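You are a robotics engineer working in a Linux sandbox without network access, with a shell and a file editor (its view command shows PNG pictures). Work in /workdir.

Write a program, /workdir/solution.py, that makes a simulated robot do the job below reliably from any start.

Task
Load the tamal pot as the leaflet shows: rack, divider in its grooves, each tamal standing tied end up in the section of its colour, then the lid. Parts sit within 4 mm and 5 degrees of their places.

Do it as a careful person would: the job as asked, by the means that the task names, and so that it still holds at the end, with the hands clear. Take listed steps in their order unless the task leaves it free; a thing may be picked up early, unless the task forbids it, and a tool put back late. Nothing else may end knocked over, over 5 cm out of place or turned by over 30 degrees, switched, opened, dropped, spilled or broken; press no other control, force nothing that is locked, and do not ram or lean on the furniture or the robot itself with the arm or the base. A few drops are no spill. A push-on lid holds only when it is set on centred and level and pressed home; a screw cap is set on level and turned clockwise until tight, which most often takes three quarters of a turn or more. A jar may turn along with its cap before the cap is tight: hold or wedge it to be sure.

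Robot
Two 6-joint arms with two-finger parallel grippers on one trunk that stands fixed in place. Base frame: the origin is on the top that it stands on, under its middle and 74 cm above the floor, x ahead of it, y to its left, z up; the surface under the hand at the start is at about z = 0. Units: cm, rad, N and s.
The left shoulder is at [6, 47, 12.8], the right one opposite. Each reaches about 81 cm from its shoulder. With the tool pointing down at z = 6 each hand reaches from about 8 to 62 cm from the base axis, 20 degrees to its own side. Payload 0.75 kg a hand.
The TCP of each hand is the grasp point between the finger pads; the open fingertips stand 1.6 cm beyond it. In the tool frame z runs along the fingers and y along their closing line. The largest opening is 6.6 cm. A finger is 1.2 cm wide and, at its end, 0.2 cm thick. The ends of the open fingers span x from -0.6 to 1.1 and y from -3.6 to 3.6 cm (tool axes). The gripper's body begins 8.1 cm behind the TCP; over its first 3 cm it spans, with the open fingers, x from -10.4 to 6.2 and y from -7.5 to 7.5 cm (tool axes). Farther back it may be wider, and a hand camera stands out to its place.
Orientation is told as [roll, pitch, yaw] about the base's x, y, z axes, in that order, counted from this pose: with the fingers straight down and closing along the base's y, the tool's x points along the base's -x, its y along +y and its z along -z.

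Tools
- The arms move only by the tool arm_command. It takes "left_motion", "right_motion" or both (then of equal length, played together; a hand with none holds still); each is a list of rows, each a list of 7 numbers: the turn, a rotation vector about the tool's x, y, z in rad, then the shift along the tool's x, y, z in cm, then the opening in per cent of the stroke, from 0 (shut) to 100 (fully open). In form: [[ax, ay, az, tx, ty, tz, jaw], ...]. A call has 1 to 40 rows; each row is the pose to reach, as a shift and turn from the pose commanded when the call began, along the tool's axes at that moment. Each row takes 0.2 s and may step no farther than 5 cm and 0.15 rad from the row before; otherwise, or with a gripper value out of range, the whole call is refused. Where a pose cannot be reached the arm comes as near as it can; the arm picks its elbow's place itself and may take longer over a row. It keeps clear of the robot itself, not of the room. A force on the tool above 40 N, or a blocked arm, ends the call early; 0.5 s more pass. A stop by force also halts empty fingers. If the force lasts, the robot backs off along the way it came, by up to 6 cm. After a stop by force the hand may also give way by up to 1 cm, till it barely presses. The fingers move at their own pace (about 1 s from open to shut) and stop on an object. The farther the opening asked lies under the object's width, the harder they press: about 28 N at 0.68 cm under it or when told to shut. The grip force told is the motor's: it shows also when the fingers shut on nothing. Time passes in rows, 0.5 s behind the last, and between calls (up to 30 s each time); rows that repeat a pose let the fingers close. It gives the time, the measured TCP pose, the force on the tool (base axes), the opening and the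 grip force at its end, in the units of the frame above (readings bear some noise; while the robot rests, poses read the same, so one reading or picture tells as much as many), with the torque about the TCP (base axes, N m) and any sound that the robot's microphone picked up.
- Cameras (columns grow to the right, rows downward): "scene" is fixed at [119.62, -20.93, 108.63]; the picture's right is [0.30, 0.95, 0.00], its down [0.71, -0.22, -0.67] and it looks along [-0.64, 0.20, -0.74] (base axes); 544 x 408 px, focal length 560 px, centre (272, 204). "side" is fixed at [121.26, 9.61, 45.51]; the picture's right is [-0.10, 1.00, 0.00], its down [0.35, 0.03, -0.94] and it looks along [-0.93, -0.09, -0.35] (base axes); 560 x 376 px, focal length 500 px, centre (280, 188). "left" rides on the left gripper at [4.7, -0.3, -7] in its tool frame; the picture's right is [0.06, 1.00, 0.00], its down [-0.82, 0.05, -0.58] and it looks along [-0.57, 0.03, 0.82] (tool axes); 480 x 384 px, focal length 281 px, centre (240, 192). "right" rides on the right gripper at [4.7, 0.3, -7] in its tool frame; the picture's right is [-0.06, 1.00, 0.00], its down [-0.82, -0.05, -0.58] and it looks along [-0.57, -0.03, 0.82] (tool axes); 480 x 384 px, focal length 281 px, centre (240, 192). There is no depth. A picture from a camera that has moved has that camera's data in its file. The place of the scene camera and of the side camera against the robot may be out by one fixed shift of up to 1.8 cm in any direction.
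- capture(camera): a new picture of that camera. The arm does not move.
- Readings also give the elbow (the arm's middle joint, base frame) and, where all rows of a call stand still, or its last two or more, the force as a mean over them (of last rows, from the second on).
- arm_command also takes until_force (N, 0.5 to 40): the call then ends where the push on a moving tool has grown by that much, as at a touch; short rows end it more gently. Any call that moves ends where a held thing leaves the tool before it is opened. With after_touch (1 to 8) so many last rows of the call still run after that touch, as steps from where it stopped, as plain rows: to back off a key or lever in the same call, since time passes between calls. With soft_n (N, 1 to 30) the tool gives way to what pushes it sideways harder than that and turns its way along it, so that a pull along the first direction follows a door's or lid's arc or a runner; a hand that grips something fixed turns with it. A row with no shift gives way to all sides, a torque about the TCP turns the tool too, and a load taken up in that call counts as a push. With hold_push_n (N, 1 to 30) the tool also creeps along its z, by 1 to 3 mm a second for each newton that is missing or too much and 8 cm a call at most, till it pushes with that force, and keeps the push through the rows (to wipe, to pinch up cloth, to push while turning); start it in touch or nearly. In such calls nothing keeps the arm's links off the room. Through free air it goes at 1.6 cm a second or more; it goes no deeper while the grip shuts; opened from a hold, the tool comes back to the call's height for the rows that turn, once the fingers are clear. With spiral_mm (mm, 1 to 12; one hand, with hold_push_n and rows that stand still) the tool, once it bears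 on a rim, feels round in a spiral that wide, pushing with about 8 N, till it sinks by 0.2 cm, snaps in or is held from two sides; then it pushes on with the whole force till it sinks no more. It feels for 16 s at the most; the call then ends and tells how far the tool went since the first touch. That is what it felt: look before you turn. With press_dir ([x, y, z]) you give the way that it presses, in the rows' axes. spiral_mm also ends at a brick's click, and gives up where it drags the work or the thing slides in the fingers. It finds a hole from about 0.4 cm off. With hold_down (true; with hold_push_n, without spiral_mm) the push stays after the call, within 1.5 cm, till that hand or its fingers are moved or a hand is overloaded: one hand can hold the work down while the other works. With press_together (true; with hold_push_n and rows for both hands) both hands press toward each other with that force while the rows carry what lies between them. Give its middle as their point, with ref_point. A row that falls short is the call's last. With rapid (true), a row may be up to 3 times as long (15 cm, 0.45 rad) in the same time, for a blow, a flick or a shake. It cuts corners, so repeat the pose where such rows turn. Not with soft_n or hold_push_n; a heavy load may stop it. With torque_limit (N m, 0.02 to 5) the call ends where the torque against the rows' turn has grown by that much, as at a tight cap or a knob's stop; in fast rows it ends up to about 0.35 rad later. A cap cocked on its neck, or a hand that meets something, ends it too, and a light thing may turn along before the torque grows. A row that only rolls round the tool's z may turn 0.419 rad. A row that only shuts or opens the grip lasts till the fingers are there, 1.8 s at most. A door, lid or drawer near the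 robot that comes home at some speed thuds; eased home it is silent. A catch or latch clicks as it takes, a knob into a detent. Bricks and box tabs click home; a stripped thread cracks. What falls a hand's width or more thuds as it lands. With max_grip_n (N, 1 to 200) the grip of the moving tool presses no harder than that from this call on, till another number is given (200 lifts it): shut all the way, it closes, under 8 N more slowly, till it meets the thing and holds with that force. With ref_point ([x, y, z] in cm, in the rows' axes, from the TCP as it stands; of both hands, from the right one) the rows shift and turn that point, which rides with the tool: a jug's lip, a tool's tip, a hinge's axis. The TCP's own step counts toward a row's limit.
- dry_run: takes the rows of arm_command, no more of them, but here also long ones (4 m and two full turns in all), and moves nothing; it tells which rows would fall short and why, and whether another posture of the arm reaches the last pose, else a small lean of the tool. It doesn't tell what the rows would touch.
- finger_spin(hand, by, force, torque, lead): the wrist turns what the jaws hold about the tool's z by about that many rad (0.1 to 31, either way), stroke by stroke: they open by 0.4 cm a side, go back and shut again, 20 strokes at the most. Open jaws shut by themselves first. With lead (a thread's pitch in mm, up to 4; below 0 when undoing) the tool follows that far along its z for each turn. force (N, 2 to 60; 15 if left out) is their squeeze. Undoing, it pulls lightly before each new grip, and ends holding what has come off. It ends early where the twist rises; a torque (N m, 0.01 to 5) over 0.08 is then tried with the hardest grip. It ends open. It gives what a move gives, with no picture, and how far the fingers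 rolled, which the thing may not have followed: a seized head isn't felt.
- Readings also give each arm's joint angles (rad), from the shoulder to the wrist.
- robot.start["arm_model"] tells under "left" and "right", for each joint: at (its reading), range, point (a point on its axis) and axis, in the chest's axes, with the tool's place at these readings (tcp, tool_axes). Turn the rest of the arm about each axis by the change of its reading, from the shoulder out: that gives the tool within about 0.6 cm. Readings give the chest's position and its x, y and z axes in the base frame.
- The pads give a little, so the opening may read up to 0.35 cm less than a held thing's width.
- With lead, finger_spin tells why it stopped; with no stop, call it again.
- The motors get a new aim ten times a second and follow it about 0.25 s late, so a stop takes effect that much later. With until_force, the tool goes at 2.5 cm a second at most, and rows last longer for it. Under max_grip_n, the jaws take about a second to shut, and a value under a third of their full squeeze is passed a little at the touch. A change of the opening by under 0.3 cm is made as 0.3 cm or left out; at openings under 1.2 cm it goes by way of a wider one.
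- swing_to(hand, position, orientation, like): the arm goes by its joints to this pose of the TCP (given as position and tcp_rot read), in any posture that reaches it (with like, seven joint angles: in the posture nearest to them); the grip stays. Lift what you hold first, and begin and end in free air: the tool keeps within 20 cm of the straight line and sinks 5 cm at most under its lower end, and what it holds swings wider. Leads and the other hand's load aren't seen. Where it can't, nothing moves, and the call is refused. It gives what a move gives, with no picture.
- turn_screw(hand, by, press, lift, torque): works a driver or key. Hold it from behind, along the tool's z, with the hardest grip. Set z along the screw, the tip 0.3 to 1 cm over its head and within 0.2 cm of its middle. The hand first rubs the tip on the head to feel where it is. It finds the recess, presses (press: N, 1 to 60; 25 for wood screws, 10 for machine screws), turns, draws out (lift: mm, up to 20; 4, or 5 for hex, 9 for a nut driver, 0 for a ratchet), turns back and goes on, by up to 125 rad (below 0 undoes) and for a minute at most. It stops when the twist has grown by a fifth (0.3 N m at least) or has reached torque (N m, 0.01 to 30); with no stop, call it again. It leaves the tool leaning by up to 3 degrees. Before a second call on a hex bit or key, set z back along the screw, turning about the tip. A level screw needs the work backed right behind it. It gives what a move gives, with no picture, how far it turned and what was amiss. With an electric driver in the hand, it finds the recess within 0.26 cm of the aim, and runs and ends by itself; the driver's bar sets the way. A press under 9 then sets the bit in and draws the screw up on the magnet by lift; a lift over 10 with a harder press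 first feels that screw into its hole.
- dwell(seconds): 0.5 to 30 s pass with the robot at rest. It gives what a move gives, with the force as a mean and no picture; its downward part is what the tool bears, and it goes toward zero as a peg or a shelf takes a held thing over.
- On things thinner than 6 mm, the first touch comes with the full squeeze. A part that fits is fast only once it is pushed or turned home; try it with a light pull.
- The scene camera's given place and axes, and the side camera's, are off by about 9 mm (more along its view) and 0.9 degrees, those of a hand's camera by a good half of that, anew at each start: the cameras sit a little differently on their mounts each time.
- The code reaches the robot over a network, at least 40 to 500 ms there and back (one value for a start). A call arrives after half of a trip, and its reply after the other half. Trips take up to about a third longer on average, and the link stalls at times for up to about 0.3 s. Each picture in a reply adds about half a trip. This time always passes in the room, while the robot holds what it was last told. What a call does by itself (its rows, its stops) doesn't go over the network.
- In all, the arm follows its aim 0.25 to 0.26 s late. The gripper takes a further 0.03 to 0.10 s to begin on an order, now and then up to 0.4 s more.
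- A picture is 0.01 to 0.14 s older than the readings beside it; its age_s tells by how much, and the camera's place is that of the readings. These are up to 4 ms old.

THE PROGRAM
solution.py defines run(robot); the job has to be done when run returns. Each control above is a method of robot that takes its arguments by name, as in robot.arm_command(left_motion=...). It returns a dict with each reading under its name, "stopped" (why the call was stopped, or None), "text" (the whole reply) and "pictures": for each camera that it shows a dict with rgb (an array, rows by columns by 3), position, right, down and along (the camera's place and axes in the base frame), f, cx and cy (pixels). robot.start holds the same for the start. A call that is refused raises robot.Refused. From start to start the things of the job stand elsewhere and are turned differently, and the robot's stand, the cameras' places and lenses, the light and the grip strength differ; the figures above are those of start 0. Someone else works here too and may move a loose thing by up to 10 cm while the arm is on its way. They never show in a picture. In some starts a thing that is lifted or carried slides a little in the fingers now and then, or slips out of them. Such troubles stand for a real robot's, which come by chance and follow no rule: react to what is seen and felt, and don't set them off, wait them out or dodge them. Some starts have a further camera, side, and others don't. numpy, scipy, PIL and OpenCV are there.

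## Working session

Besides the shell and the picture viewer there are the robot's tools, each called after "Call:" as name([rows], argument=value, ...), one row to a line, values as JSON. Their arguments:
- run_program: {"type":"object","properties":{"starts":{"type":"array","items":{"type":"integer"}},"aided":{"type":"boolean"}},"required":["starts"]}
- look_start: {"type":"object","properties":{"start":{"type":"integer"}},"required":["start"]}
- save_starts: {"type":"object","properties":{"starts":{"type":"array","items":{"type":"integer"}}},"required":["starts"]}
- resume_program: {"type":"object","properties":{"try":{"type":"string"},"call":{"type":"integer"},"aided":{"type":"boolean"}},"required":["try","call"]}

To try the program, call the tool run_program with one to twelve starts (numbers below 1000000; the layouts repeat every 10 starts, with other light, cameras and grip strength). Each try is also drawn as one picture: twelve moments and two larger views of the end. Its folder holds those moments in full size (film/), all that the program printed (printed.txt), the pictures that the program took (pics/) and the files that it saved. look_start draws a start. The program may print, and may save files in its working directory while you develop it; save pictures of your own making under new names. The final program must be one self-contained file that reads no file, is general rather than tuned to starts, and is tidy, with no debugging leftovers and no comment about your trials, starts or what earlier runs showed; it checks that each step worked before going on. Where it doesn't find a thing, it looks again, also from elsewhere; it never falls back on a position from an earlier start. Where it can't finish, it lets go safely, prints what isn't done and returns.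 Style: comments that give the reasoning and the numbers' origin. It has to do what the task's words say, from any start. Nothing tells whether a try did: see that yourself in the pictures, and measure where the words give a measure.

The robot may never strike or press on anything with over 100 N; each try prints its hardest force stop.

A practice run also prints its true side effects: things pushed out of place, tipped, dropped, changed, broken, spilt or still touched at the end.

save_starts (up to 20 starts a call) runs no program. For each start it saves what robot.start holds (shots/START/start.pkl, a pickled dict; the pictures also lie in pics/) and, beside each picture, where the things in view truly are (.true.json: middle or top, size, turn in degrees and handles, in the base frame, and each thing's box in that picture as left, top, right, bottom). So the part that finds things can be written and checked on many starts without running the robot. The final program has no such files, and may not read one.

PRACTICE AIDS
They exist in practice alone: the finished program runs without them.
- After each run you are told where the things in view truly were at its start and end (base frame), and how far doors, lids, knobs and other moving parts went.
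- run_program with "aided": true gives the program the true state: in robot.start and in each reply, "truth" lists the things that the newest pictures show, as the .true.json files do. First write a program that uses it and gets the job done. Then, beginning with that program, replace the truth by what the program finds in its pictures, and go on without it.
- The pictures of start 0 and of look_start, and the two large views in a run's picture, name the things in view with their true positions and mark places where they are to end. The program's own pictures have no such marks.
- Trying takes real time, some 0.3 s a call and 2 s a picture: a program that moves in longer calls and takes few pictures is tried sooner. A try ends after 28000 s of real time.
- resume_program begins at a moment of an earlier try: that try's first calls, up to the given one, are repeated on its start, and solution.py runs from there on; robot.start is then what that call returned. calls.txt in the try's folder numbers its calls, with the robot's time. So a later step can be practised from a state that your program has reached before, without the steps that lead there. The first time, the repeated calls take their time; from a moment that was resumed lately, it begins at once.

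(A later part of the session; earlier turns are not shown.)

```bash
cd /workdir && sed -n 78,150p src/p3_shapes.py; cat src/p4_sight.py
```

```text
    @property
    def pose(self):
        return self.frame.pose

    def sunk(self, pose):
        """The height in its own frame up to which its outline isn't to be counted on."""
        return -np.inf

    def cylinders(self, pose):
        """Upright cylinders in the room that cover it at that pose."""
        bulk = np.array(self.BULK)
        return np.c_[pose(bulk[:, :3]) + UP * bulk[:, 3:] * np.sin(np.radians(pose.tilt)), bulk[:, 3]]

    def first_hit(self, eye, rays):
        """At what multiple of each ray from the eye this thing is met; infinite where it is missed."""
        first = np.full(len(rays), np.inf)

        def meet(s, within):
            s = np.nan_to_num(s, nan=-1.0, posinf=-1.0, neginf=-1.0)
            np.minimum(first, s, out=first, where=(s > 0) & within(eye + s[:, None] * rays))

        with np.errstate(divide="ignore", invalid="ignore"):
            for radius, low, high in self.TUBES:
                a, b = np.sum(rays[:, :2] ** 2, axis=1), rays[:, :2] @ eye[:2]
                root = np.sqrt(b ** 2 - a * (eye[:2] @ eye[:2] - radius ** 2))
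                for s in ((-b - root) / a, (-b + root) / a):
                    meet(s, lambda at: (at[:, 2] > low) & (at[:, 2] < high))
            for radius, z in self.DISCS:
                meet((z - eye[2]) / rays[:, 2], lambda at: norm(at[:, :2]) < radius)
            for angle, length, high in self.PLATES:
                along, across = heading(angle), heading(angle + 90)
                meet(-(eye @ across) / (rays @ across),
                     lambda at: (at @ along > 0) & (at @ along < length) & (at[:, 2] > 0) & (at[:, 2] < high))
        return first

    def hides(self, eye, points):
        return (1 - self.first_hit(eye, points - eye)) * norm(points - eye) > 0.3


# A step on the way into the pot: the height of the part's foot in the pot's frame, its shift (cm) and
# tilt (degrees) away from the fingers, the radius of its circling, whether it is counted from the
# rack's post instead of the seat, and whether the cameras check it.
Stage = collections.namedtuple("Stage", "height shift tilt circle on_post watched", defaults=(0, 0, 0, False, True))


class Part(Thing):
    """A thing that goes into the pot, and how it is handled."""
    PINCH = HOLD_YAW = None     # the point between the pads, and the hand's heading, in its own frame
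    HOLD_TURNS = range(0, 360, 15)      # turns of that grip which are as good
    LEANS = (15, 25, 35, 45)    # of the hand, the best first
    GAPS = OPENING = None       # the fingers' least and greatest gap on it, and their gap on the way there and back
    FORCE = 200.0               # no limit
    HOVER, LIFT = 4.5, 2.5      # straight down onto it from above its top, and straight up with it
    STAGES = ()                 # the first is clear of all in the way, the last just above its seat
    ATTEMPTS = 10               # at going through them, before it is put back
    REST = None                 # its foot's height in the pot's frame when it is home
    HANG = 0.4                  # it has caught on something if it stays that far above a stage
    AIM, PLAY = 0.18, 0.22      # how near to its line it is brought before it sinks, and before the fingers open
    PAD = np.array([0.4, 0.0, 0.4])     # the point of the tool's frame that is brought to PINCH: the pads' middle

    def hold(self, turned, lean, pinch):
        R = tool_axes(self.HOLD_YAW, lean)
        return Pose(turn_z(turned)) @ Pose(R, pinch - R @ self.PAD)

    def holds(self):
        """Tool poses in its frame, each with its cost."""
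        for turned, (rank, lean) in itertools.product(self.HOLD_TURNS, enumerate(self.LEANS)):
            yield self.hold(turned, lean, self.PINCH), 0.1 * rank

    def hover(self, pose, hold):
        """The tool's pose drawn up from a hold, in the plane of its fingers, till their tips are above the part."""
        tool = pose @ hold


# ---------------------------------------------------------------- pictures

def sample(image, at):
    """Bilinear samples at pixel places (..., n, 2)."""
    at = np.asarray(at, np.float32)
    flat = at.reshape(-1, at.shape[-2], 2)
    values = cv2.remap(image, flat[..., 0], flat[..., 1], cv2.INTER_LINEAR, borderMode=cv2.BORDER_REPLICATE)
    return values.reshape(*at.shape[:-1], -1)


def blur(image, sigma):
    return cv2.GaussianBlur(image, (0, 0), sigma)


def step_strength(slope, kind):
    """How much a slope of (grey, blush, warmth) along the outward normal looks like that kind of step."""
    if kind == ANY:
        return norm(slope)
    channel, sign = {DARK: (0, 1), BRIGHT: (0, -1), REDDISH: (1, -1), GREENISH: (1, 1)}[kind]
    return sign * slope[..., channel]


Still = collections.namedtuple("Still", "pose")


class Picture:
    # Grey; blush, which is about zero on steel and on wood whatever the light's cast, above zero on
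    # red and pink and below on green; and warmth, which tells wood from steel.
    CHANNELS = np.array([[0.33, 0.34, 0.33], [0.85, -1.35, 0.5], [0.7, 0.0, -0.7]], np.float32)
    FAINT = 0.008       # the least slope per pixel that is not grain, with mid grey at 0.5

    def __init__(self, data, camera, fingers=None):
        self.camera, self.fingers = camera, fingers
        self.f, self.centre = data["f"], np.array([data["cx"], data["cy"]]) - 0.5
        self.rgb = data["rgb"].astype(np.float32) / 255
        self.size = np.array(self.rgb.shape[1::-1])
        self.channels = blur(self.rgb @ self.CHANNELS.T, 0.6) * np.float32(0.75 / np.percentile(self.rgb, 90))
        self.maps = {}

    def still(self):
        """Keep the picture good for searches after its camera has moved on."""
        self.clear(self.centre)
        self.camera = Still(self.camera.pose)
        return self

    def pixels(self, seen):
        """Pixel places of points in the camera's own frame."""
        return self.f * seen[..., :2] / np.maximum(seen[..., 2:], 0.3) + self.centre

    def project(self, points):
        return self.pixels(self.camera.pose.inverse()(points))

    def clear(self, at, margin=4):
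        """Which pixel places lie in the picture and off the fingers."""
        if "clear" not in self.maps:
            free = np.zeros(self.size[::-1], np.uint8)
            free[1:-1, 1:-1] = 1
            for solid in self.fingers.solids() if self.fingers else ():
                hull = cv2.convexHull(self.pixels(self.camera.local.inverse()(solid)).astype(np.int32))
                cv2.fillConvexPoly(free, hull, 0)
            self.maps["clear"] = cv2.erode(free, np.ones((2 * margin + 1,) * 2, np.uint8)) > 0
        return self.maps["clear"][self.cells(at)]

    def cells(self, at):
        column, row = np.moveaxis(np.clip(np.rint(at), 0, self.size - 1).astype(int), -1, 0)
        return row, column

    def husks(self):
        """For each husk, from 0 to 1: how much each pixel has its colour. Ratios of channels don't change with shade."""
        soft = blur(self.rgb, 1.0)
        # The second term undoes the cameras' squeeze of the highlights, which washes pink out.
        logs = np.log(soft + 0.02) - 0.4 * np.log(1.1 - soft)
        blush, warmth = logs @ self.CHANNELS[1], logs[..., 0] - logs[..., 2]
        # Wood, steel and paper have no blush, so theirs is the camera's tint.
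        plain = (np.abs(blush) < 0.18) & (warmth > 0) & (soft[..., 1] > 0.3)
        blush -= np.median(np.r_[blush[plain], np.zeros(2000)])
        # Typical blush and warmth: green -0.45 and 0.55, red 0.75 and 1.25, pink 0.4 and 0.5.
        deep = (blush + warmth / 2 - 0.92) / 2
        margins = np.minimum(-0.19 - blush, warmth / 2), np.minimum(blush - 0.3, deep), np.minimum(blush - 0.14, -deep)
        return np.clip(0.5 + np.array(margins) / 0.12, 0, 1)

    def moved(self, image, way):
        """The image as it is that many pixels away from each pixel."""
        return cv2.warpAffine(image, np.float32([[1, 0, -way[0]], [0, 1, -way[1]]]), self.size)

    def darkness(self, radius):
        """How much darker each pixel is than all that surrounds it at a little over that radius."""
        size = 2 * int(np.ceil(1.3 * radius + 1.5)) + 1
        if ("dark", size) not in self.maps:
            grey = blur(self.channels[..., 0], max(0.5, 0.3 * radius))
            around = cv2.morphologyEx(grey, cv2.MORPH_CLOSE, cv2.getStructuringElement(cv2.MORPH_ELLIPSE, (size, size)))
            self.maps["dark", size] = 1 - grey / (around + 1e-3)
        return self.maps["dark", size]

    def likeness(self, kind, direction, slack):
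        """From 0 to 255: an outline of that kind, with its normal in that sixteenth, passes within slack pixels."""
        if kind >= HUSK and (direction or slack):
            return self.likeness(kind, 0, 0)
        if (kind, direction, slack) not in self.maps:
            if "slopes" not in self.maps:
                soft = blur(self.channels, 0.7)
                self.maps["slopes"] = [cv2.Sobel(soft, -1, *d, scale=0.125) for d in ((1, 0), (0, 1))]
            c, s = heading(direction * 22.5)[:2].astype(np.float32)
            dx, dy = self.maps["slopes"]
            if kind >= HUSK:
                match = self.husks[kind - HUSK]
            elif kind == DOT:
                match = np.clip(self.darkness(direction) / 0.3, 0, 1)
            elif kind == LINE:
                sides = [self.moved(self.channels[..., 0], (k * c, k * s)) for k in (-2.5, 2.5)]
                ends = [self.moved(self.channels[..., 0], (-k * s, k * c)) for k in (-1.5, 1.5)]
                match = np.clip((np.minimum(*ends) - np.maximum(*sides)) / 0.05, 0, 1)
            elif kind >= HUSK_EDGE:
                inside, outside = (self.moved(self.husks[kind - HUSK_EDGE], (k * c, k * s)) for k in (-2.5, 1.5))
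                match = inside * (1 - outside)
            else:
                across, along = step_strength(c * dx + s * dy, kind), step_strength(c * dy - s * dx, kind)
                match = np.maximum(across, 0) ** 2 / (across ** 2 + 6 * along ** 2 + (1.5 * self.FAINT) ** 2)
            self.maps[kind, direction, slack] = cv2.dilate((255 * match + 0.5).astype(np.uint8), np.ones((2 * slack + 1,) * 2, np.uint8))
        return self.maps[kind, direction, slack]

    def find_edges(self, at, normals, kinds, reach):
        """For each place, the offset along its normal to the best edge of its kind, and that edge's strength."""
        offsets = np.arange(-reach - 2.5, reach + 2.6, 0.5)
        line = at[:, None] + offsets[None, :, None] * normals[:, None]
        beside = normals[:, None, ::-1] * [1, -1]
        profile = sum(sample(self.channels, line + k * beside) for k in (-1.5, 0, 1.5)) / 3
        slope = (profile[:, 7:-3] - profile[:, 3:-7]) / 2
        strength = np.zeros(slope.shape[:2])
        for kind in set(kinds):
            if kind == LINE:
                grey = profile[kinds == kind, :, 0]
                middle, left, right = grey[:, 5:-5], grey[:, :-10], grey[:, 10:]
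                strength[kinds == kind] = (middle - (left + right) / 2) / 2 * (middle > np.maximum(left, right))
            elif kind >= HUSK_EDGE:
                # A bright background bleeds into the husk's colour, so the step tells the edge's place.
                husk = sample(self.husks[kind - HUSK_EDGE], line[kinds == kind])[..., 0]
                leaves = husk[:, :-10] * (1 - 0.7 * husk[:, 8:-2])
                strength[kinds == kind] = (norm(slope[kinds == kind]) + self.FAINT) * leaves
            else:
                strength[kinds == kind] = step_strength(slope[kinds == kind], kind)
        offsets = offsets[6:-6]
        before, peak, after = strength[:, :-2], strength[:, 1:-1], strength[:, 2:]
        # Of several edges, a nearer one may be fainter.
        merit = np.where((peak >= before) & (peak > after), peak, 0) * np.exp(-(offsets / reach) ** 2)
        best = np.arange(len(at)), merit.argmax(axis=1)
        between = 0.25 * (before[best] - after[best]) / np.minimum(before[best] - 2 * peak[best] + after[best], -1e-9)
        return offsets[best[1]] + between, np.where(merit[best] > 0, peak[best], 0)

    def find_dots(self, at, radius):
        """The middle of the dark spot at each place, and how dark it is."""
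        darkness = self.darkness(np.median(radius))
        steps = np.linspace(-1, 1, 11)
        disc = np.array([p for p in itertools.product(steps, steps) if np.hypot(*p) <= 1])
        window = disc * (1.2 * radius + 2)[:, None, None]
        for _ in range(4):
            values = sample(darkness, at[:, None] + window)[..., 0]
            depth = values.max(axis=1)
            weight = np.maximum(values - 0.35 * depth[:, None], 0) + 1e-9
            at = at + np.einsum("nk,nkc->nc", weight, window) / weight.sum(axis=1)[:, None]
        return at, depth


class Sight:
    """Finds things in pictures by their outlines, and feeds what it measures to the belief."""
    HOLE = 0.35         # radius of the rack's holes, and about that of the hub's bore

    def __init__(self, belief, things, arms):
        self.belief, self.things, self.arms = belief, things, arms

    def hidden(self, picture, thing, points):
        """Which points lie behind the other things or behind an arm."""
        eye, hidden = picture.camera.pose.t, np.zeros(len(points), bool)
        for other in self.things:
            if other is not thing:
                into = other.pose.inverse()
                hidden |= other.hides(into(eye), into(points))
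        for arm in self.arms:
            if arm.fingers is not picture.fingers:
                hidden |= passes(eye, points, arm.balls(arm.hand.q, arm.hand.gap) * [1, 1, 1, 0.85])
        return hidden

    def visible(self, picture, thing, pose):
        """The part of the thing's outline, at that pose, which nothing known hides."""
        eye = pose.inverse()(picture.camera.pose.t)
        outline = thing.outline(eye)
        outline.keep(outline.points[:, 2] > thing.sunk(pose))
        return outline.keep(~thing.hides(eye, outline.points) & ~self.hidden(picture, thing, pose(outline.points)))

    @staticmethod
    def drawn(picture, outline, pose):
        """The outline's pixel places, outward normals and depths."""
        seen = picture.camera.pose.inverse() @ pose
        points = seen(outline.points)
        at = picture.pixels(points)
        along = unit(picture.pixels(seen(outline.points + 0.01 * unit(outline.tangents))) - at)
        normals = along[:, ::-1] * [1, -1]
        outward = picture.pixels(seen(outline.points + 0.01 * outline.outward)) - at
        return at, normals * np.where(np.sum(normals * outward, axis=1) < 0, -1, 1)[:, None], points[:, 2]

    def scores(self, picture, thing, pose, shifts, slack):
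        """How well the outline matches at each shift of that pose, from 0 to 1."""
        outline = self.visible(picture, thing, pose)
        if not len(outline.points):
            return np.zeros(len(shifts))
        _, normals, depth = self.drawn(picture, outline, pose)
        slack = max(slack, min(3, int(thing.ROUGH * picture.f / max(np.median(depth), 1))))
        at = picture.project(pose(outline.points)[:, None] + shifts)
        clear = np.ones(at.shape[:2], bool) if thing is picture.fingers else picture.clear(at)
        rows, columns = picture.cells(at)
        directions = np.rint(np.degrees(np.arctan2(normals[:, 1], normals[:, 0])) / 22.5).astype(int)
        directions %= np.where(np.isin(outline.kind, (ANY, LINE)), 8, 16)
        sizes = np.clip(np.rint(self.HOLE * picture.f / np.maximum(depth, 1)), 1, 12).astype(int)
        directions = np.where(outline.kind < DOT, directions, sizes)
        match = np.zeros(clear.shape)
        for kind, direction in set(zip(outline.kind, directions)):
            i = (outline.kind == kind) & (directions == direction)
            match[i] = picture.likeness(kind, direction, slack)[rows[i], columns[i]] * clear[i] / 255
        # A few points that match by chance must not beat a whole outline.
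        edge = outline.kind < HUSK
        score = match[edge].sum(axis=0) / (clear[edge].sum(axis=0) + 0.15 * edge.sum() + 8)
        return score if edge.all() else score * (match[~edge].sum(axis=0) + 0.5) / (clear[~edge].sum(axis=0) + 1)

    def search(self, picture, thing, pose, reach, swing=0.0, coarse=False, taken=()):
        """The best match within reach (cm) and swing (degrees) of a standing pose: (score, pose)."""
        per_pixel = norm(pose.t - picture.camera.pose.t) / picture.f
        while True:
            slack = int(np.clip(np.ceil(reach / per_pixel / 25), 1, 4)) + (coarse and thing.SYMMETRY == 360)
            step = 1.5 * slack * per_pixel
            line = np.arange(-np.ceil(reach / step), np.ceil(reach / step) + 1) * step
            shifts = np.array([(x, y, 0) for x in line for y in line if np.hypot(x, y) <= reach + step])
            turn_step = np.degrees(1.3 * step / thing.SPAN)
            yaws = np.linspace(-swing, swing, 2 * int(np.ceil(swing / turn_step)) + 1)
            poses = [Pose(turn_z(yaw) @ pose.R, pose.t) for yaw in yaws]
            table = np.array([self.scores(picture, thing, p, shifts, slack) for p in poses])
            for other in taken:
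                table[:, norm((pose.t + shifts - other.pose.t)[:, :2]) < thing.GIRTH + other.GIRTH] = 0
            # Slack makes the top flat; its middle is the answer.
            i, j = np.unravel_index(table.argmax(), table.shape)
            near = (table >= 0.97 * table[i, j]) & (norm(shifts - shifts[j]) < 2.5 * step) \
                & (np.abs(np.arange(len(yaws)) - i) <= 2)[:, None]
            rows, columns = np.nonzero(near)
            pose = Pose(turn_z(yaws[rows].mean()) @ pose.R, pose.t + shifts[columns].mean(axis=0))
            if slack == 1 or coarse:
                return table[i, j], pose
            reach, swing = 3 * step, min(swing, 2 * turn_step)

    def scan(self, picture, thing, centre, reach, yaw=0.0, count=3):
        """The best separate matches of a standing thing anywhere within reach of a place, best first."""
        eye = picture.camera.pose.t
        tile = min(reach, 0.11 * norm(centre - eye) + 2)
        line = np.arange(-np.ceil(reach / tile), np.ceil(reach / tile) + 1) * 1.4 * tile
        places = np.array([(centre[0] + x, centre[1] + y, thing.GROUND) for x in line for y in line
                           if np.hypot(x, y) < reach + 0.3 * tile])
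        at = picture.project(places + 4 * UP)
        edge = 0.7 * picture.f * tile / norm(places - eye)[:, None]
        in_view = np.all((at > -edge) & (at < picture.size + edge), axis=1)
        taken = [other for other in self.things if other is not thing]
        found = [self.search(picture, thing, Pose(turn_z(yaw), place), tile, thing.SYMMETRY / 2, True, taken) for place in places[in_view]]
        found = sorted(found, key=lambda match: -match[0])[:2 * count]
        found = [self.search(picture, thing, pose, 0.15 * tile, min(thing.SYMMETRY, 60 / thing.SPAN), taken=taken)
                 for _, pose in found]
        best = []
        for score, pose in sorted(found, key=lambda match: -match[0]):
            if all(norm(pose.t - other.t) > 3 for _, other in best):
                best.append((score, pose))
        return best[:count]

    def best(self, pictures, thing, poses, shifts, slack, cost=0.0):
        """The best match in all pictures of one of the poses at one of the shifts: (score, pose).

        The cost, by pose and shift, decides between matches that are nearly as good.
        """
        table = np.mean([[self.scores(picture, thing, pose, shifts, slack) for pose in poses] for picture in pictures], axis=0)
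        i, j = np.unravel_index((table * (1 - cost)).argmax(), table.shape)
        return table[i, j], poses[i].shifted(shifts[j])

    def climb(self, pictures, thing, pose, slack):
        """Shift and turn a pose about its middle, in steps that suit the slack, as long as the match improves."""
        step = 0.15 * slack
        shifts = step * grid(*[range(-2, 3)] * 3)
        for _ in range(6):
            axes = pose.R.T[:2 + (thing.SPAN > 1 and thing.SYMMETRY > 0)]
            poses = [pose] + [pose.swung(axis * step / max(3.5, thing.SPAN), pose(thing.HEIGHT / 2 * UP)) for axis in (*axes, *-axes)]
            cost = 0.002 * (norm(shifts) / step + (np.arange(len(poses)) > 0)[:, None])
            before, (score, pose) = pose, self.best(pictures, thing, poses, shifts, slack, cost)
            if np.allclose(pose.t, before.t):
                break
        return score, pose

    def husk_poses(self, pictures, tamal, centre, reach):
        """Rough poses for a tamal in any attitude: along the space that all pictures show in its colour."""
        line, heights = np.arange(-reach, reach, 0.5), np.arange(0.5, 18, 0.5)
        cells = grid(centre[0] + line, centre[1] + line, heights)
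        husk = np.array([picture.husks[tamal.number][picture.cells(picture.project(cells))] > 0.5 for picture in pictures])
        some = np.flatnonzero(husk.sum(axis=0) >= 2)
        # A picture tells nothing of a cell that is hidden, or that lies before a known tamal of that colour.
        known = np.reshape([(*other.pose(z * UP), 2.2) for other in self.things for z in range(1, 11)
                            if other.name == tamal.name], (-1, 4))
        tells = np.array([picture.clear(picture.project(cells[some])) & ~self.hidden(picture, tamal, cells[some])
                          & ~passes(picture.camera.pose.t, cells[some], known, beyond=True) for picture in pictures])
        solid = np.zeros(len(cells), bool)
        solid[some] = (tells.sum(axis=0) >= 2) & np.all(husk[:, some] | ~tells, axis=0)
        labels = ndimage.label(ndimage.binary_dilation(solid.reshape(len(line), len(line), -1)))[0].ravel() * solid
        sizes = np.bincount(labels)
        for label in [k for k in np.argsort(-sizes) if k and sizes[k] > 25][:3]:
            lump = cells[labels == label]
            middle, longest = lump.mean(axis=0), np.linalg.eigh(np.cov(lump.T))[1][:, -1]
            for axis in (longest, -longest, UP):
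                level = heading(bearing(axis) + 90)
                R, top = np.c_[level, np.cross(axis, level), axis], np.percentile((lump - middle) @ axis, 97)
                # Either all of it shows, or only the tied end.
                yield from (Pose(R, middle - back * axis) for back in (4.5, tamal.HEIGHT - top))

    def fallen_poses(self, pictures, part):
        """Rough poses for a steel part that may have come to lie at any height below where it was last known."""
        last, line = part.pose, np.arange(-6, 6.1, 0.8)
        tilts = [np.radians(tilt) * heading(way) for tilt in (14, 28) for way in range(0, 360, 45)] + [0 * UP]
        for z in np.arange(last.t[2], 0, -1.2):
            level = Pose(turn_z(last.yaw), (*last.t[:2], z))
            poses = [level.swung(tilt, level(part.HEIGHT / 2 * UP)) for tilt in tilts]
            yield self.best(pictures, part, poses, grid(line, line, [0]), 4)[1]

    def hunt(self, pictures, part, centre, reach):
        """The best match of a part in any attitude, in pictures from several sides: (score, pose)."""
        rough = self.husk_poses(pictures, part, centre, reach) if isinstance(part, Tamal) else self.fallen_poses(pictures, part)
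        matches = [(0.0, pose) for pose in (part.pose, part.origin, *rough) if pose]
        for slack, keep in ((4, 4), (2, 2), (1, 1)):
            matches = sorted((self.climb(pictures, part, pose, slack) for _, pose in matches), key=lambda match: -match[0])[:keep]
        return matches[0]

    def measure(self, picture, thing, pose, reach):
        """Pair outline points with what is found within reach (pixels) of them."""
        outline = self.visible(picture, thing, pose)
        at, _, depth = self.drawn(picture, outline.keep(outline.kind < HUSK), pose)
        if thing is picture.fingers:
            outline.keep(np.all((at > 4) & (at < picture.size - 5), axis=1))
        else:
            outline.keep(picture.clear(at) & (depth > 1))
        at, normals, depth = self.drawn(picture, outline, pose)
        edge, dot = outline.kind != DOT, outline.kind == DOT
        found, good = at.copy(), np.zeros(len(at), bool)
        if edge.any():
            offset, strength = picture.find_edges(at[edge], normals[edge], outline.kind[edge], reach)
            found[edge] += offset[:, None] * normals[edge]
            good[edge] = strength > picture.FAINT
        if dot.any():
            found[dot], darkness = picture.find_dots(at[dot], self.HOLE * picture.f / depth[dot])
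            good[dot] = darkness > 0.15
        # A dot is measured twice, along both axes of the picture.
        rows = np.r_[np.flatnonzero(good), np.flatnonzero(good & dot)]
        normals[dot] = [1, 0]
        normals = normals[rows]
        normals[good.sum():] = [0, 1]
        return dict(thing=thing, points=outline.points[rows], found=found[rows], normals=normals,
                    curve=outline.curve[rows], dot=dot[rows], expected=len(at) + dot.sum(),
                    near=np.maximum(1.2, thing.ROUGH * picture.f / depth[rows]))

    def misses(self, picture, pairs):
        """The pixel misses of the pairs, and how each unknown would shrink them."""
        camera, camera_twists = picture.camera.locate()
        pose, twists = pairs["thing"].frame.locate()
        points = pose(pairs["points"])
        seen = camera.inverse()(points)
        normals = pairs["normals"]
        miss = np.sum((pairs["found"] - picture.pixels(seen)) * normals, axis=1)
        way = np.c_[normals, -np.sum(normals * seen[:, :2], axis=1) / seen[:, 2]] * picture.f / seen[:, 2:]
        way = way @ camera.R.T
        return miss, np.c_[np.cross(points, way), way] @ (twists - camera_twists)

    def fit(self, picture, thing, pose):
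        """Update the belief from a thing's outline near that pose.

        Gives the share of the outline that matches, and by how many spreads the belief had to move.
        """
        belief = self.belief
        prior, certainty = belief.x.copy(), np.linalg.inv(belief.P)
        for reach, tolerance in ((5.0, 4.0), (3.0, 1.5), (2.0, 1.0)):
            pairs = self.measure(picture, thing, pose, reach)
            if len(pairs["points"]) < 9:
                return 0.0, 0.0
            for iteration in range(4):
                miss, J = self.misses(picture, pairs)
                # The guess may lie far from the belief, so at first no pair counts as an outlier.
                trust = np.ones(len(miss)) if reach == 5.0 and iteration == 0 else 1 / (1 + (miss / tolerance) ** 2) ** 2
                weight = trust / np.where(pairs["dot"], 0.4, 0.6) ** 2
                A = certainty + J.T @ (weight[:, None] * J)
                b = certainty @ (prior - belief.x) + J.T @ (weight * miss)
                # Blur shifts a whole edge alike, by some 0.4 pixels: many points on it don't average that out.
                for curve in set(pairs["curve"][~pairs["dot"]]):
                    w = weight * (pairs["curve"] == curve)
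                    common = 1 / (w.sum() + 1 / 0.4 ** 2)
                    A -= common * np.outer(w @ J, w @ J)
                    b -= common * (w @ J) * (w @ miss)
                belief.x += np.linalg.solve(A, b)
            pose = thing.pose
        belief.P = np.linalg.inv(A)
        share = np.sum(np.abs(self.misses(picture, pairs)[0]) < pairs["near"]) / (pairs["expected"] + 4)
        return share, np.sqrt((belief.x - prior) @ certainty @ (belief.x - prior))
```

```bash
cd /workdir && cat src/p5_arm.py src/p6_plan.py
```

```text
# ---------------------------------------------------------------- the arms

def eased(count):
    """Steps from just above 0 to 1 that start and stop gently."""
    return (1 - np.cos(np.pi * np.arange(1, count + 1) / count)) / 2


class Arm:
    """Leads a hand to true poses, making up for its joints' friction and droop."""
    FRICTION = np.array([4.8, 10.0, 7.0, 2.5, 3.0, 4.0]) / 1000    # rad by which a moving joint trails its aim
    DROOP = np.array([0, 0.33, 0.3, 0.2, 0.2, 0]) / 1000           # rad per cm of lever
    STROKE, ROW = 6.6, 0.2
    # Balls (x, y, z, radius) in the tool's frame that cover a finger, with y from its gripping face,
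    # and the rest of the hand: rail, camera, bracket and motors.
    FINGER = np.array([(0.45, 0.0, 1.1, 0.5), (0.35, 0.1, 0.2, 0.8), (0.3, 0.45, -1.2, 1.15), (0.3, 1.3, -3.4, 1.9),
                       (0, 2.4, -6.0, 2.8)])
    PALM = np.array([(0, -5.5, -9.8, 2.3), (0, 0, -10.0, 3.0), (0, 5.5, -9.8, 2.3), (4.6, 0, -8.3, 1.8),
                     (-7.6, 0, -10.3, 3.0), (-4.0, 0, -12.0, 3.0), (0, 0, -14.5, 3.6)])

    def __init__(self, robot, belief, side):
        self.robot, self.side = robot, side
        self.hand = Hand(belief, robot.start, side)
        self.chain, self.fingers = self.hand.chain, Fingers(self.hand)
        self.opening, self.bias = self.hand.gap, np.zeros(6)
        self.aim = None                     # the commanded pose
        self.load = self.load_gap = None    # the part that the fingers closed on, and their gap then
        self.shunned = []                   # postures that it didn't get to, though its hand was empty

    @property
    def pose(self):
        return self.hand.pose

    @property
    def holding(self):
        return bool(self.load) and self.hand.gap > self.load_gap / 2

    def balls(self, q, gap):
        """Balls that cover the whole arm at these motor angles."""
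        tool, joints, axes = self.chain.forward(q + self.hand.errors(q))
        finger = self.FINGER + [0, gap / 2, 0, 0]
        hand = np.vstack([finger, finger * [1, -1, 1, 1], self.PALM])
        shoulder, elbow, wrist = joints[[1, 2, 4]]
        # The upper arm's bar ends 6 cm behind the elbow; nothing may reach across the hollow under it either.
        bend = shoulder + turn(-0.2 * axes[1]) @ (elbow - shoulder)
        links = [np.c_[np.linspace(a, b, 8), np.full(8, radius)]
                 for a, b, radius in ((shoulder, bend, 3.0), (shoulder, elbow, 0.0), (elbow, wrist, 3.4))]
        return np.vstack([np.c_[tool(hand[:, :3]), hand[:, 3]], *links])

    def slack(self, pose):
        """How far the arm is from full stretch."""
        return self.chain.length - norm(pose(self.chain.wrist) - self.chain.shoulder)

    def reach(self, pose):
        """Motor angles for a pose, with the elbow up and the wrist bent down; or None."""
        if self.slack(pose) < 0.5:
            return None
        waist = -bearing(pose(self.chain.wrist) - self.chain.shoulder)
        roll = np.clip(wrap(waist + bearing(pose.R[:, 1]) - 90), -165, 165)
        return self.hand.angles_for(pose, np.radians([waist, 0, 80, 0, 85, roll]))

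    def fix_aim(self):
        """Rows count from the commanded pose, which no reading tells; a short swing up or inward sets it."""
        here = self.chain.forward(self.hand.q)[0]
        inward = unit((self.chain.shoulder - here.t) * [1, 1, 0])
        for up, pull in ((1.5, 0), (1, 2), (0, 2), (1, -2), (0, 0), (-1, 1)):
            aim = here.shifted(up * UP + pull * inward)
            if self.slack(aim) < min(1.0, self.slack(here)):
                continue
            try:
                self.hand.read(self.robot.swing_to(
                    hand=self.side, position=aim.t.tolist(), like=np.insert(self.hand.q, 2, 0.0).tolist(),
                    orientation=Rotation.from_matrix(aim.R @ FINGERS_DOWN).as_euler("xyz").tolist()))
            except self.robot.Refused:
                continue
            self.aim = aim
            return
        self.aim = here

    def send(self, poses, **options):
        steps = [self.aim.inverse() @ pose for pose in poses]
        rows = [np.r_[turn_vector(step.R), step.t, min(100.0, 100 * self.opening / self.STROKE)].tolist() for step in steps]
        try:
            reply = self.robot.arm_command(**{self.side + "_motion": rows}, **options)
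        except self.robot.Refused as refusal:
            trouble = f"refused: {refusal}"
        else:
            self.hand.read(reply)
            self.reply = reply  #D
            self.aim = poses[-1]
            short = "out of reach" in reply["text"] or norm(self.aim.t - tool_reading(reply, self.side).t) > 5
            trouble = reply["stopped"] or short and "left short of its aim"
        if trouble:
            self.fix_aim()
            raise Failed(f"the {self.side} arm was {trouble.split(';')[0]}")

    def play(self, aims, **options):
        """Send joint aims as rows, of which a call takes 40."""
        poses = [self.chain.forward(q)[0] for q in aims]
        for first in range(0, len(poses), 40):
            self.send(poses[first:first + 40], **options)

    def route(self, start, q, goal, speed=18.0):
        """Motor angles, a row apart, along a straight line on which the hand turns about the upright; or None."""
        swing = wrap(bearing(goal.R[:, 1]) - bearing(start.R[:, 1]))
        for yaw in (swing, swing - 360 * np.sign(swing)) if abs(swing) > 20 else (swing,):
            end = Pose(turn_z(-yaw) @ goal.R, goal.t)
            # A row may turn 0.15 rad; easing in and out makes the fastest row 1.6 times the mean.
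            turning = np.hypot(np.radians(yaw), norm(turn_vector(start.R.T @ end.R)))
            count = int(np.ceil(1.6 * max(norm(goal.t - start.t) / (speed * self.ROW), turning / 0.115, 0.1)))
            angles = [q]
            for part in eased(count):
                pose = start.toward(end, part)
                next_q = self.hand.angles_for(Pose(turn_z(yaw * part) @ pose.R, pose.t), angles[-1])
                if next_q is None or np.abs(next_q - angles[-1]).max() > 0.45:
                    break
                angles.append(next_q)
            else:
                return np.array(angles[1:])
        return None

    def swing(self, q, goal):
        """Motor angles, a row apart, that take each joint straight to its goal; or None."""
        end = self.reach(goal)
        if end is None:
            return None
        count = int(np.ceil(np.abs(end - q) @ [1.6, 1.6, 1.2, 1, 1, 1] / 0.085)) + 1
        return q + (end - q) * eased(count)[:, None]

    def drive(self, angles, learn=True, **options):
        """Run through motor angles. Each aim leads its joint by the friction, and lets off at the end."""
        q = self.hand.q
        lead, aims = np.zeros(6), []
        for target in angles:
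            lead = np.clip(lead + 6 * (target - q), -self.FRICTION, self.FRICTION)
            rest = target + self.bias - self.DROOP * self.hand.levers(target)
            aims.append(rest + lead)
            q = target
        try:
            self.play(aims + [aims[-1]] * 2 + [rest], **options)
        except Failed:
            if not self.load:
                self.shunned.append(q)
            raise
        if learn:
            # A joint that was pushed shows where its friction band lies; the arm's tremor allows only half a step.
            pushed = np.abs(lead) > 0.6 * self.FRICTION
            self.bias += np.clip(q - self.hand.q, -0.02, 0.02) * np.where(pushed, 0.5, 0.2)

    def move(self, *goals, speed=18.0, **options):
        start, q, legs = self.pose, self.hand.q, []
        for goal in goals:
            legs.append(self.route(start, q, goal, speed))
            if legs[-1] is None:
                raise Failed(f"the {self.side} arm can't reach {goal.t.round(1)}")
            start, q = goal, legs[-1][-1]
        self.drive(np.vstack(legs), **options)

    def settle(self, goal, point=(0, 0, 0), within=0.1, tries=8):
        """Correct until a point of the tool's frame is that near its place, seen from above."""
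        for _ in range(tries):
            miss = goal(point) - self.pose(point)
            askew = np.degrees(norm(turn_vector(goal.R @ self.pose.R.T)))
            if norm(miss[:2]) < within and abs(miss[2]) < 2.5 * within and askew < 0.5:
                return True
            self.move(goal, speed=5.0)
        return False

    def grip(self, opening, force=200.0):
        self.opening = opening
        self.send([self.aim] * 3, max_grip_n=force)
        return self.hand.gap

    def look(self):
        data = self.robot.capture(camera=self.side)["pictures"][self.side]
        self.hand.follow(camera_reading(data) @ self.hand.mount.inverse(), self.hand.q)
        return Picture(data, self.hand.camera, self.fingers)


# ---------------------------------------------------------------- where the arms may go

Surroundings = collections.namedtuple("Surroundings", "cylinders balls ground")
# How a part is carried: by which arm, with the tool at which pose in its frame, and to which pose.
Plan = collections.namedtuple("Plan", "risk arm hold end", defaults=(None, None, None))


class Planner:
    """Chooses grips, viewpoints and ways by how much room they leave."""
    TRUNK = ((0, 0, 9, 6.0), (-1, 0, 35, 3.5), (-5, 0, 99, 3.5))    # upright cylinders, like a thing's BULK

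    def __init__(self, things, arms):
        self.things, self.arms, self.fixtures = things, arms, list(self.TRUNK)

    def surroundings(self, arm, ignore=None, other_arm=True):
        """The cylinders (x, y, top, radius) and balls (x, y, z, radius) that an arm must avoid, and the ground."""
        carried = [each.load for each in self.arms]
        cylinders = [self.fixtures] + [thing.cylinders(thing.pose) for thing in self.things if thing not in (ignore, *carried)]
        other = self.arms[arm is self.arms[0]]
        # A tamal may have rolled off the board.
        ground = min(BOARD, ignore.pose(ignore.HEIGHT / 2 * UP)[2] - 1.45) if ignore else BOARD
        return Surroundings(np.vstack(cylinders), other.balls(other.hand.q, other.hand.gap)[:None if other_arm else 0], ground)

    @staticmethod
    def room(arm, q, gap, surroundings, load=None):
        """The free distance round each ball of the arm and each slice of its load."""
        cylinders, others, ground = surroundings
        balls = arm.balls(q, gap)
        parts = np.c_[balls, np.zeros(len(balls))]
        if load:
            # A level slice is a disc; as the load tips, it turns into a ball.
            bulk = np.vstack([load.BULK, np.array(load.BULK) * [1, 1, 0, 1]])
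            pose = arm.chain.forward(q + arm.hand.errors(q))[0] @ load.frame.local
            ball = bulk[:, 3] * np.sin(np.radians(pose.tilt))
            parts = np.vstack([parts, np.c_[pose(bulk[:, :3]), ball, bulk[:, 3] - ball]])
        beside = norm(parts[:, None, :2] - cylinders[:, :2]) - cylinders[:, 3] - parts[:, 4:]
        above = parts[:, 2:3] - cylinders[:, 2]
        free = np.minimum(np.maximum(beside, above), 0) + np.hypot(np.maximum(beside, 0), np.maximum(above, 0))
        # The other arm's true place is less sure than a thing's, and the robot itself wants a berth there.
        between = norm(parts[:, None, :3] - others[:, :3]) - others[:, 3] - parts[:, 4:] - 2.0
        return np.c_[free, between, parts[:, 2] - ground].min(axis=1) - parts[:, 3]

    def risk(self, arm, pose, gap, surroundings):
        """Grows near things, full stretch, a joint's end or a shunned posture; infinite if the pose can't be taken."""
        q = arm.reach(pose)
        if q is None or norm((pose.t - arm.chain.shoulder)[:2]) < 13:       # there the hand would meet its own arm
            return np.inf
        room = self.room(arm, q, gap, surroundings)
        ends = np.minimum(q - arm.chain.low, arm.chain.high - q)
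        if room.min() < 0 or ends.min() < 0.02:
            return np.inf
        return (np.exp(-room).sum() + 8 * np.exp(-arm.slack(pose) / 1.5) + 3 * np.exp(-ends / 0.07).sum()
                + sum(20 * np.exp(-norm(q - shunned) / 0.4) for shunned in arm.shunned))

    @staticmethod
    def lift(arm, part, tool):
        """How far a part goes straight up from this pose of the tool: by its LIFT, if the arm's reach allows."""
        return next((rise for rise in np.arange(part.LIFT, 2.5, -1.5) if arm.slack(tool.shifted(rise * UP)) > 1.5), 2.5)

    def sidestep(self, arm, part):
        """The least level shift that takes a wide part out from under the pot's handle and off its neighbours."""
        own, others = part.cylinders(part.pose), self.surroundings(arm, part).cylinders
        shifts = grid(*[np.arange(-5, 5.1, 0.5)] * 2, [0])
        room = np.array([np.min(norm(own[:, None, :2] + shift[:2] - others[:, :2]) - own[:, 3:] - others[:, 3]) for shift in shifts])
        shifts = shifts[np.argsort(norm(shifts) + 5 * np.maximum(1.5 - room, 0))]
        return next((shift for shift in shifts if arm.slack(arm.pose.shifted(shift + part.LIFT * UP)) > 0.5), 0 * UP)

    def fetches(self, arm, part, start, holds, limit):
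        """Those holds, with their risk, by which the arm can take up the part from that pose for less than the limit()."""
        around = self.surroundings(arm, part, other_arm=False)
        for hold, risk in holds:
            pick = start @ hold
            if abs(pick.R[2, 1]) < 0.5 and pick.R[2, 2] < -0.3:     # closing about level, and from above
                lift = self.lift(arm, part, pick)
                risk += part.LIFT - lift
                for pose in (pick, max(part.hover(start, hold), pick.shifted(lift * UP), key=lambda pose: pose.t[2])):
                    if risk < limit():
                        risk += self.risk(arm, pose, part.opening(hold), around)
                if risk < limit():
                    yield hold, risk

    def stance(self, part, start, pot):
        """The best way to carry a part from that pose into the pot; the end is its pose in the pot's frame."""
        best, vessel = Plan(np.inf), pot.pose
        yaw = (vessel.inverse() @ start).yaw
        for arm in self.arms:
            around = self.surroundings(arm, part, other_arm=False)
            for hold, fetching in self.fetches(arm, part, start, part.holds(), lambda: best.risk):
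                for seat in part.seats(yaw, hold):
                    risk = fetching + abs(wrap(seat.yaw - yaw)) / 90 * isinstance(part, (Rack, Lid))
                    for rise in (part.STAGES[0].height - part.REST, 0):
                        if risk < best.risk:
                            risk += self.risk(arm, (vessel @ seat @ hold).shifted(rise * UP), part.OPENING, around)
                    if risk < best.risk:
                        best = Plan(risk, arm, hold, seat)
        return best

    def footing(self, arm, tamal, holds, spots, pot, best=Plan(np.inf)):
        """The best way to stand a tamal on one of the spots by one of the holds.

        Failing that, it is left there tipped by one or two quarter turns, to be taken anew by a better hold.
        """
        @functools.cache
        def onward(x, y, yaw):
            return self.stance(tamal, Pose(turn_z(yaw), (x, y, BOARD)), pot).risk

        around = self.surroundings(arm, tamal, other_arm=bool(arm.load))._replace(ground=BOARD)
        for tip, (hold, fetching), spot in itertools.product((0, 1, -1, 2), holds, spots):
            lying, middle = tip % 2, tamal.HEIGHT / 2
            room = np.min(norm(around.cylinders[:, :2] - spot) - around.cylinders[:, 3]) - 4 - 3 * lying
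            attitude = Pose(turn(tip * np.pi / 2 * hold.R[:, 1]), (1.5 if lying else middle) * UP) @ Pose(t=-middle * UP)
            for yaw in range(0, 360, 30) if room > 0 and (attitude @ hold).R[2, 2] < 0.1 else ():
                end = Pose(turn_z(yaw), (*spot, BOARD)) @ attitude
                # In the spots' middle it can't roll off the board if it topples.
                risk = fetching + 25 * abs(tip) + 3 * np.exp(-room) + norm(spot - np.mean(spots, axis=0)) / 3
                for rise in (0, self.lift(arm, tamal, end @ hold)):
                    if risk < best.risk:
                        risk += self.risk(arm, (end @ hold).shifted(rise * UP), tamal.opening(hold), around)
                if risk < best.risk and not tip:
                    risk += onward(*spot, yaw % 180) / 2
                if risk < best.risk:
                    best = Plan(risk, arm, hold, end)
        return best

    def rescue(self, tamal, spots, pot):
        """The best way to take up a tamal in any attitude and give it a footing."""
        best = Plan(np.inf)
        for arm in self.arms:
            holds = sorted(self.fetches(arm, tamal, tamal.pose, tamal.rescue_holds(), lambda: best.risk), key=lambda hold: hold[1])
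            best = self.footing(arm, tamal, holds[:60], spots, pot, best)
        return best

    def safest(self, arm, choices, keep_off=None):
        """Of (cost, pose) choices for an empty hand, the pose of least cost and risk.

        It keeps off the given balls instead of the other arm's present ones.
        """
        cylinders, others, ground = self.surroundings(arm)
        # There is no need for close quarters here, and the arm may not be calibrated yet.
        around = cylinders + [0, 0, 1.5, 1.5], (others if keep_off is None else keep_off) + [0, 0, 0, 1.5], ground
        best = (np.inf, None)
        for cost, pose in sorted(choices, key=lambda choice: choice[0]):
            if cost < best[0]:
                best = min(best, (cost + self.risk(arm, pose, arm.STROKE, around), pose), key=lambda choice: choice[0])
        if best[1] is None:
            raise Failed(f"the {arm.side} hand finds no free place")
        return best[1]

    def viewpoint(self, arm, target, distance, lean=0, aside=0, keep_off=None):
        """A pose from which the hand's camera sees the target just above the fingertips.

        The hand leans about that much, and heads that far aside of straight away from its shoulder.
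        """
        choices, mount = [], arm.hand.mount
        for turned, leaning, farther in itertools.product(range(-75, 76, 15), range(-30, 51, 10), (0, 4, 8, -4)):
            R = tool_axes(bearing(target - arm.chain.shoulder) + turned, leaning)
            pose = Pose(R, target - R @ (mount.t + (distance + farther) * mount.R @ unit(np.array([0, -0.15, 1]))))
            choices.append((abs(turned - aside) / 45 + abs(leaning - lean) / 25 + abs(farther) / 8, pose))
        return self.safest(arm, choices, keep_off)

    def parking(self, arm, place):
        """A raised pose near the hand's present one, but well away from a place."""
        choices, shoulder = [], arm.chain.shoulder * [1, 1, 0]
        for turned, radius, height in itertools.product(range(-60, 61, 15), (25, 32, 40), (28, 34, 40)):
            way = bearing(arm.pose.t - shoulder) + turned
            pose = Pose(tool_axes(way, 20), shoulder + radius * heading(way) + height * UP)
            choices.append((norm(pose.t - arm.pose.t) / 20 + max(0, 30 - norm((pose.t - place)[:2])) / 2, pose))
        return self.safest(arm, choices)

    def way(self, arm, goal, speed):
        """Motor angles for the shortest way to a pose that leaves 2 cm, or else the roomiest one."""
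        start, around, gap = arm.pose, self.surroundings(arm), max(arm.hand.gap, arm.opening)
        best = (-np.inf, None)
        for rise, pull, bend in [(None, 0, 0)] + list(itertools.product((0, 4, 9, 15), (0, 7, 14, -7), (0, 1))):
            stops = [goal]
            if rise is not None:
                # Up, across and down; a hand near full stretch has to draw in as it rises.
                top = max(start.t[2], goal.t[2]) + rise
                stops = [self.raised(arm, end, top, pull) for end in (start, goal)] + stops
            if any(stop is None for stop in stops) or (bend and arm.load and not isinstance(arm.load, Tamal)):
                continue
            here, legs = start, [arm.hand.q[None]]
            for i, stop in enumerate(stops):
                leg = arm.swing(legs[-1][-1], stop) if bend and i == 1 else arm.route(here, legs[-1][-1], stop, speed)
                if leg is None:
                    break
                here = stop
                legs.append(leg)
            else:
                angles = np.vstack(legs)
                room = np.array([self.room(arm, q, gap, around, arm.load) for q in angles])
                # No part needs more room on the way than it has at an end.
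                spare = (room - np.minimum(2.0, np.minimum(room[0], room[-1]) - 0.3)).min()
                if spare >= 0:
                    return angles[1:]
                if room.min() > min(0.5, room[0].min()) - 0.2 and spare > best[0]:
                    best = (spare, angles[1:])
        if best[1] is None:
            raise Failed(f"the {arm.side} arm finds no free way")
        return best[1]

    @staticmethod
    def raised(arm, pose, top, pull):
        """That pose at another height, drawn toward the shoulder by pull at least and as far as its reach demands."""
        inward = unit((arm.chain.shoulder - pose.t) * [1, 1, 0])
        for more in range(0, 21, 2):
            stop = pose.shifted((top - pose.t[2]) * UP + (pull + more) * inward)
            if arm.slack(stop) > min(1.5, arm.slack(pose)) - 0.01:
                return stop
        return None
```

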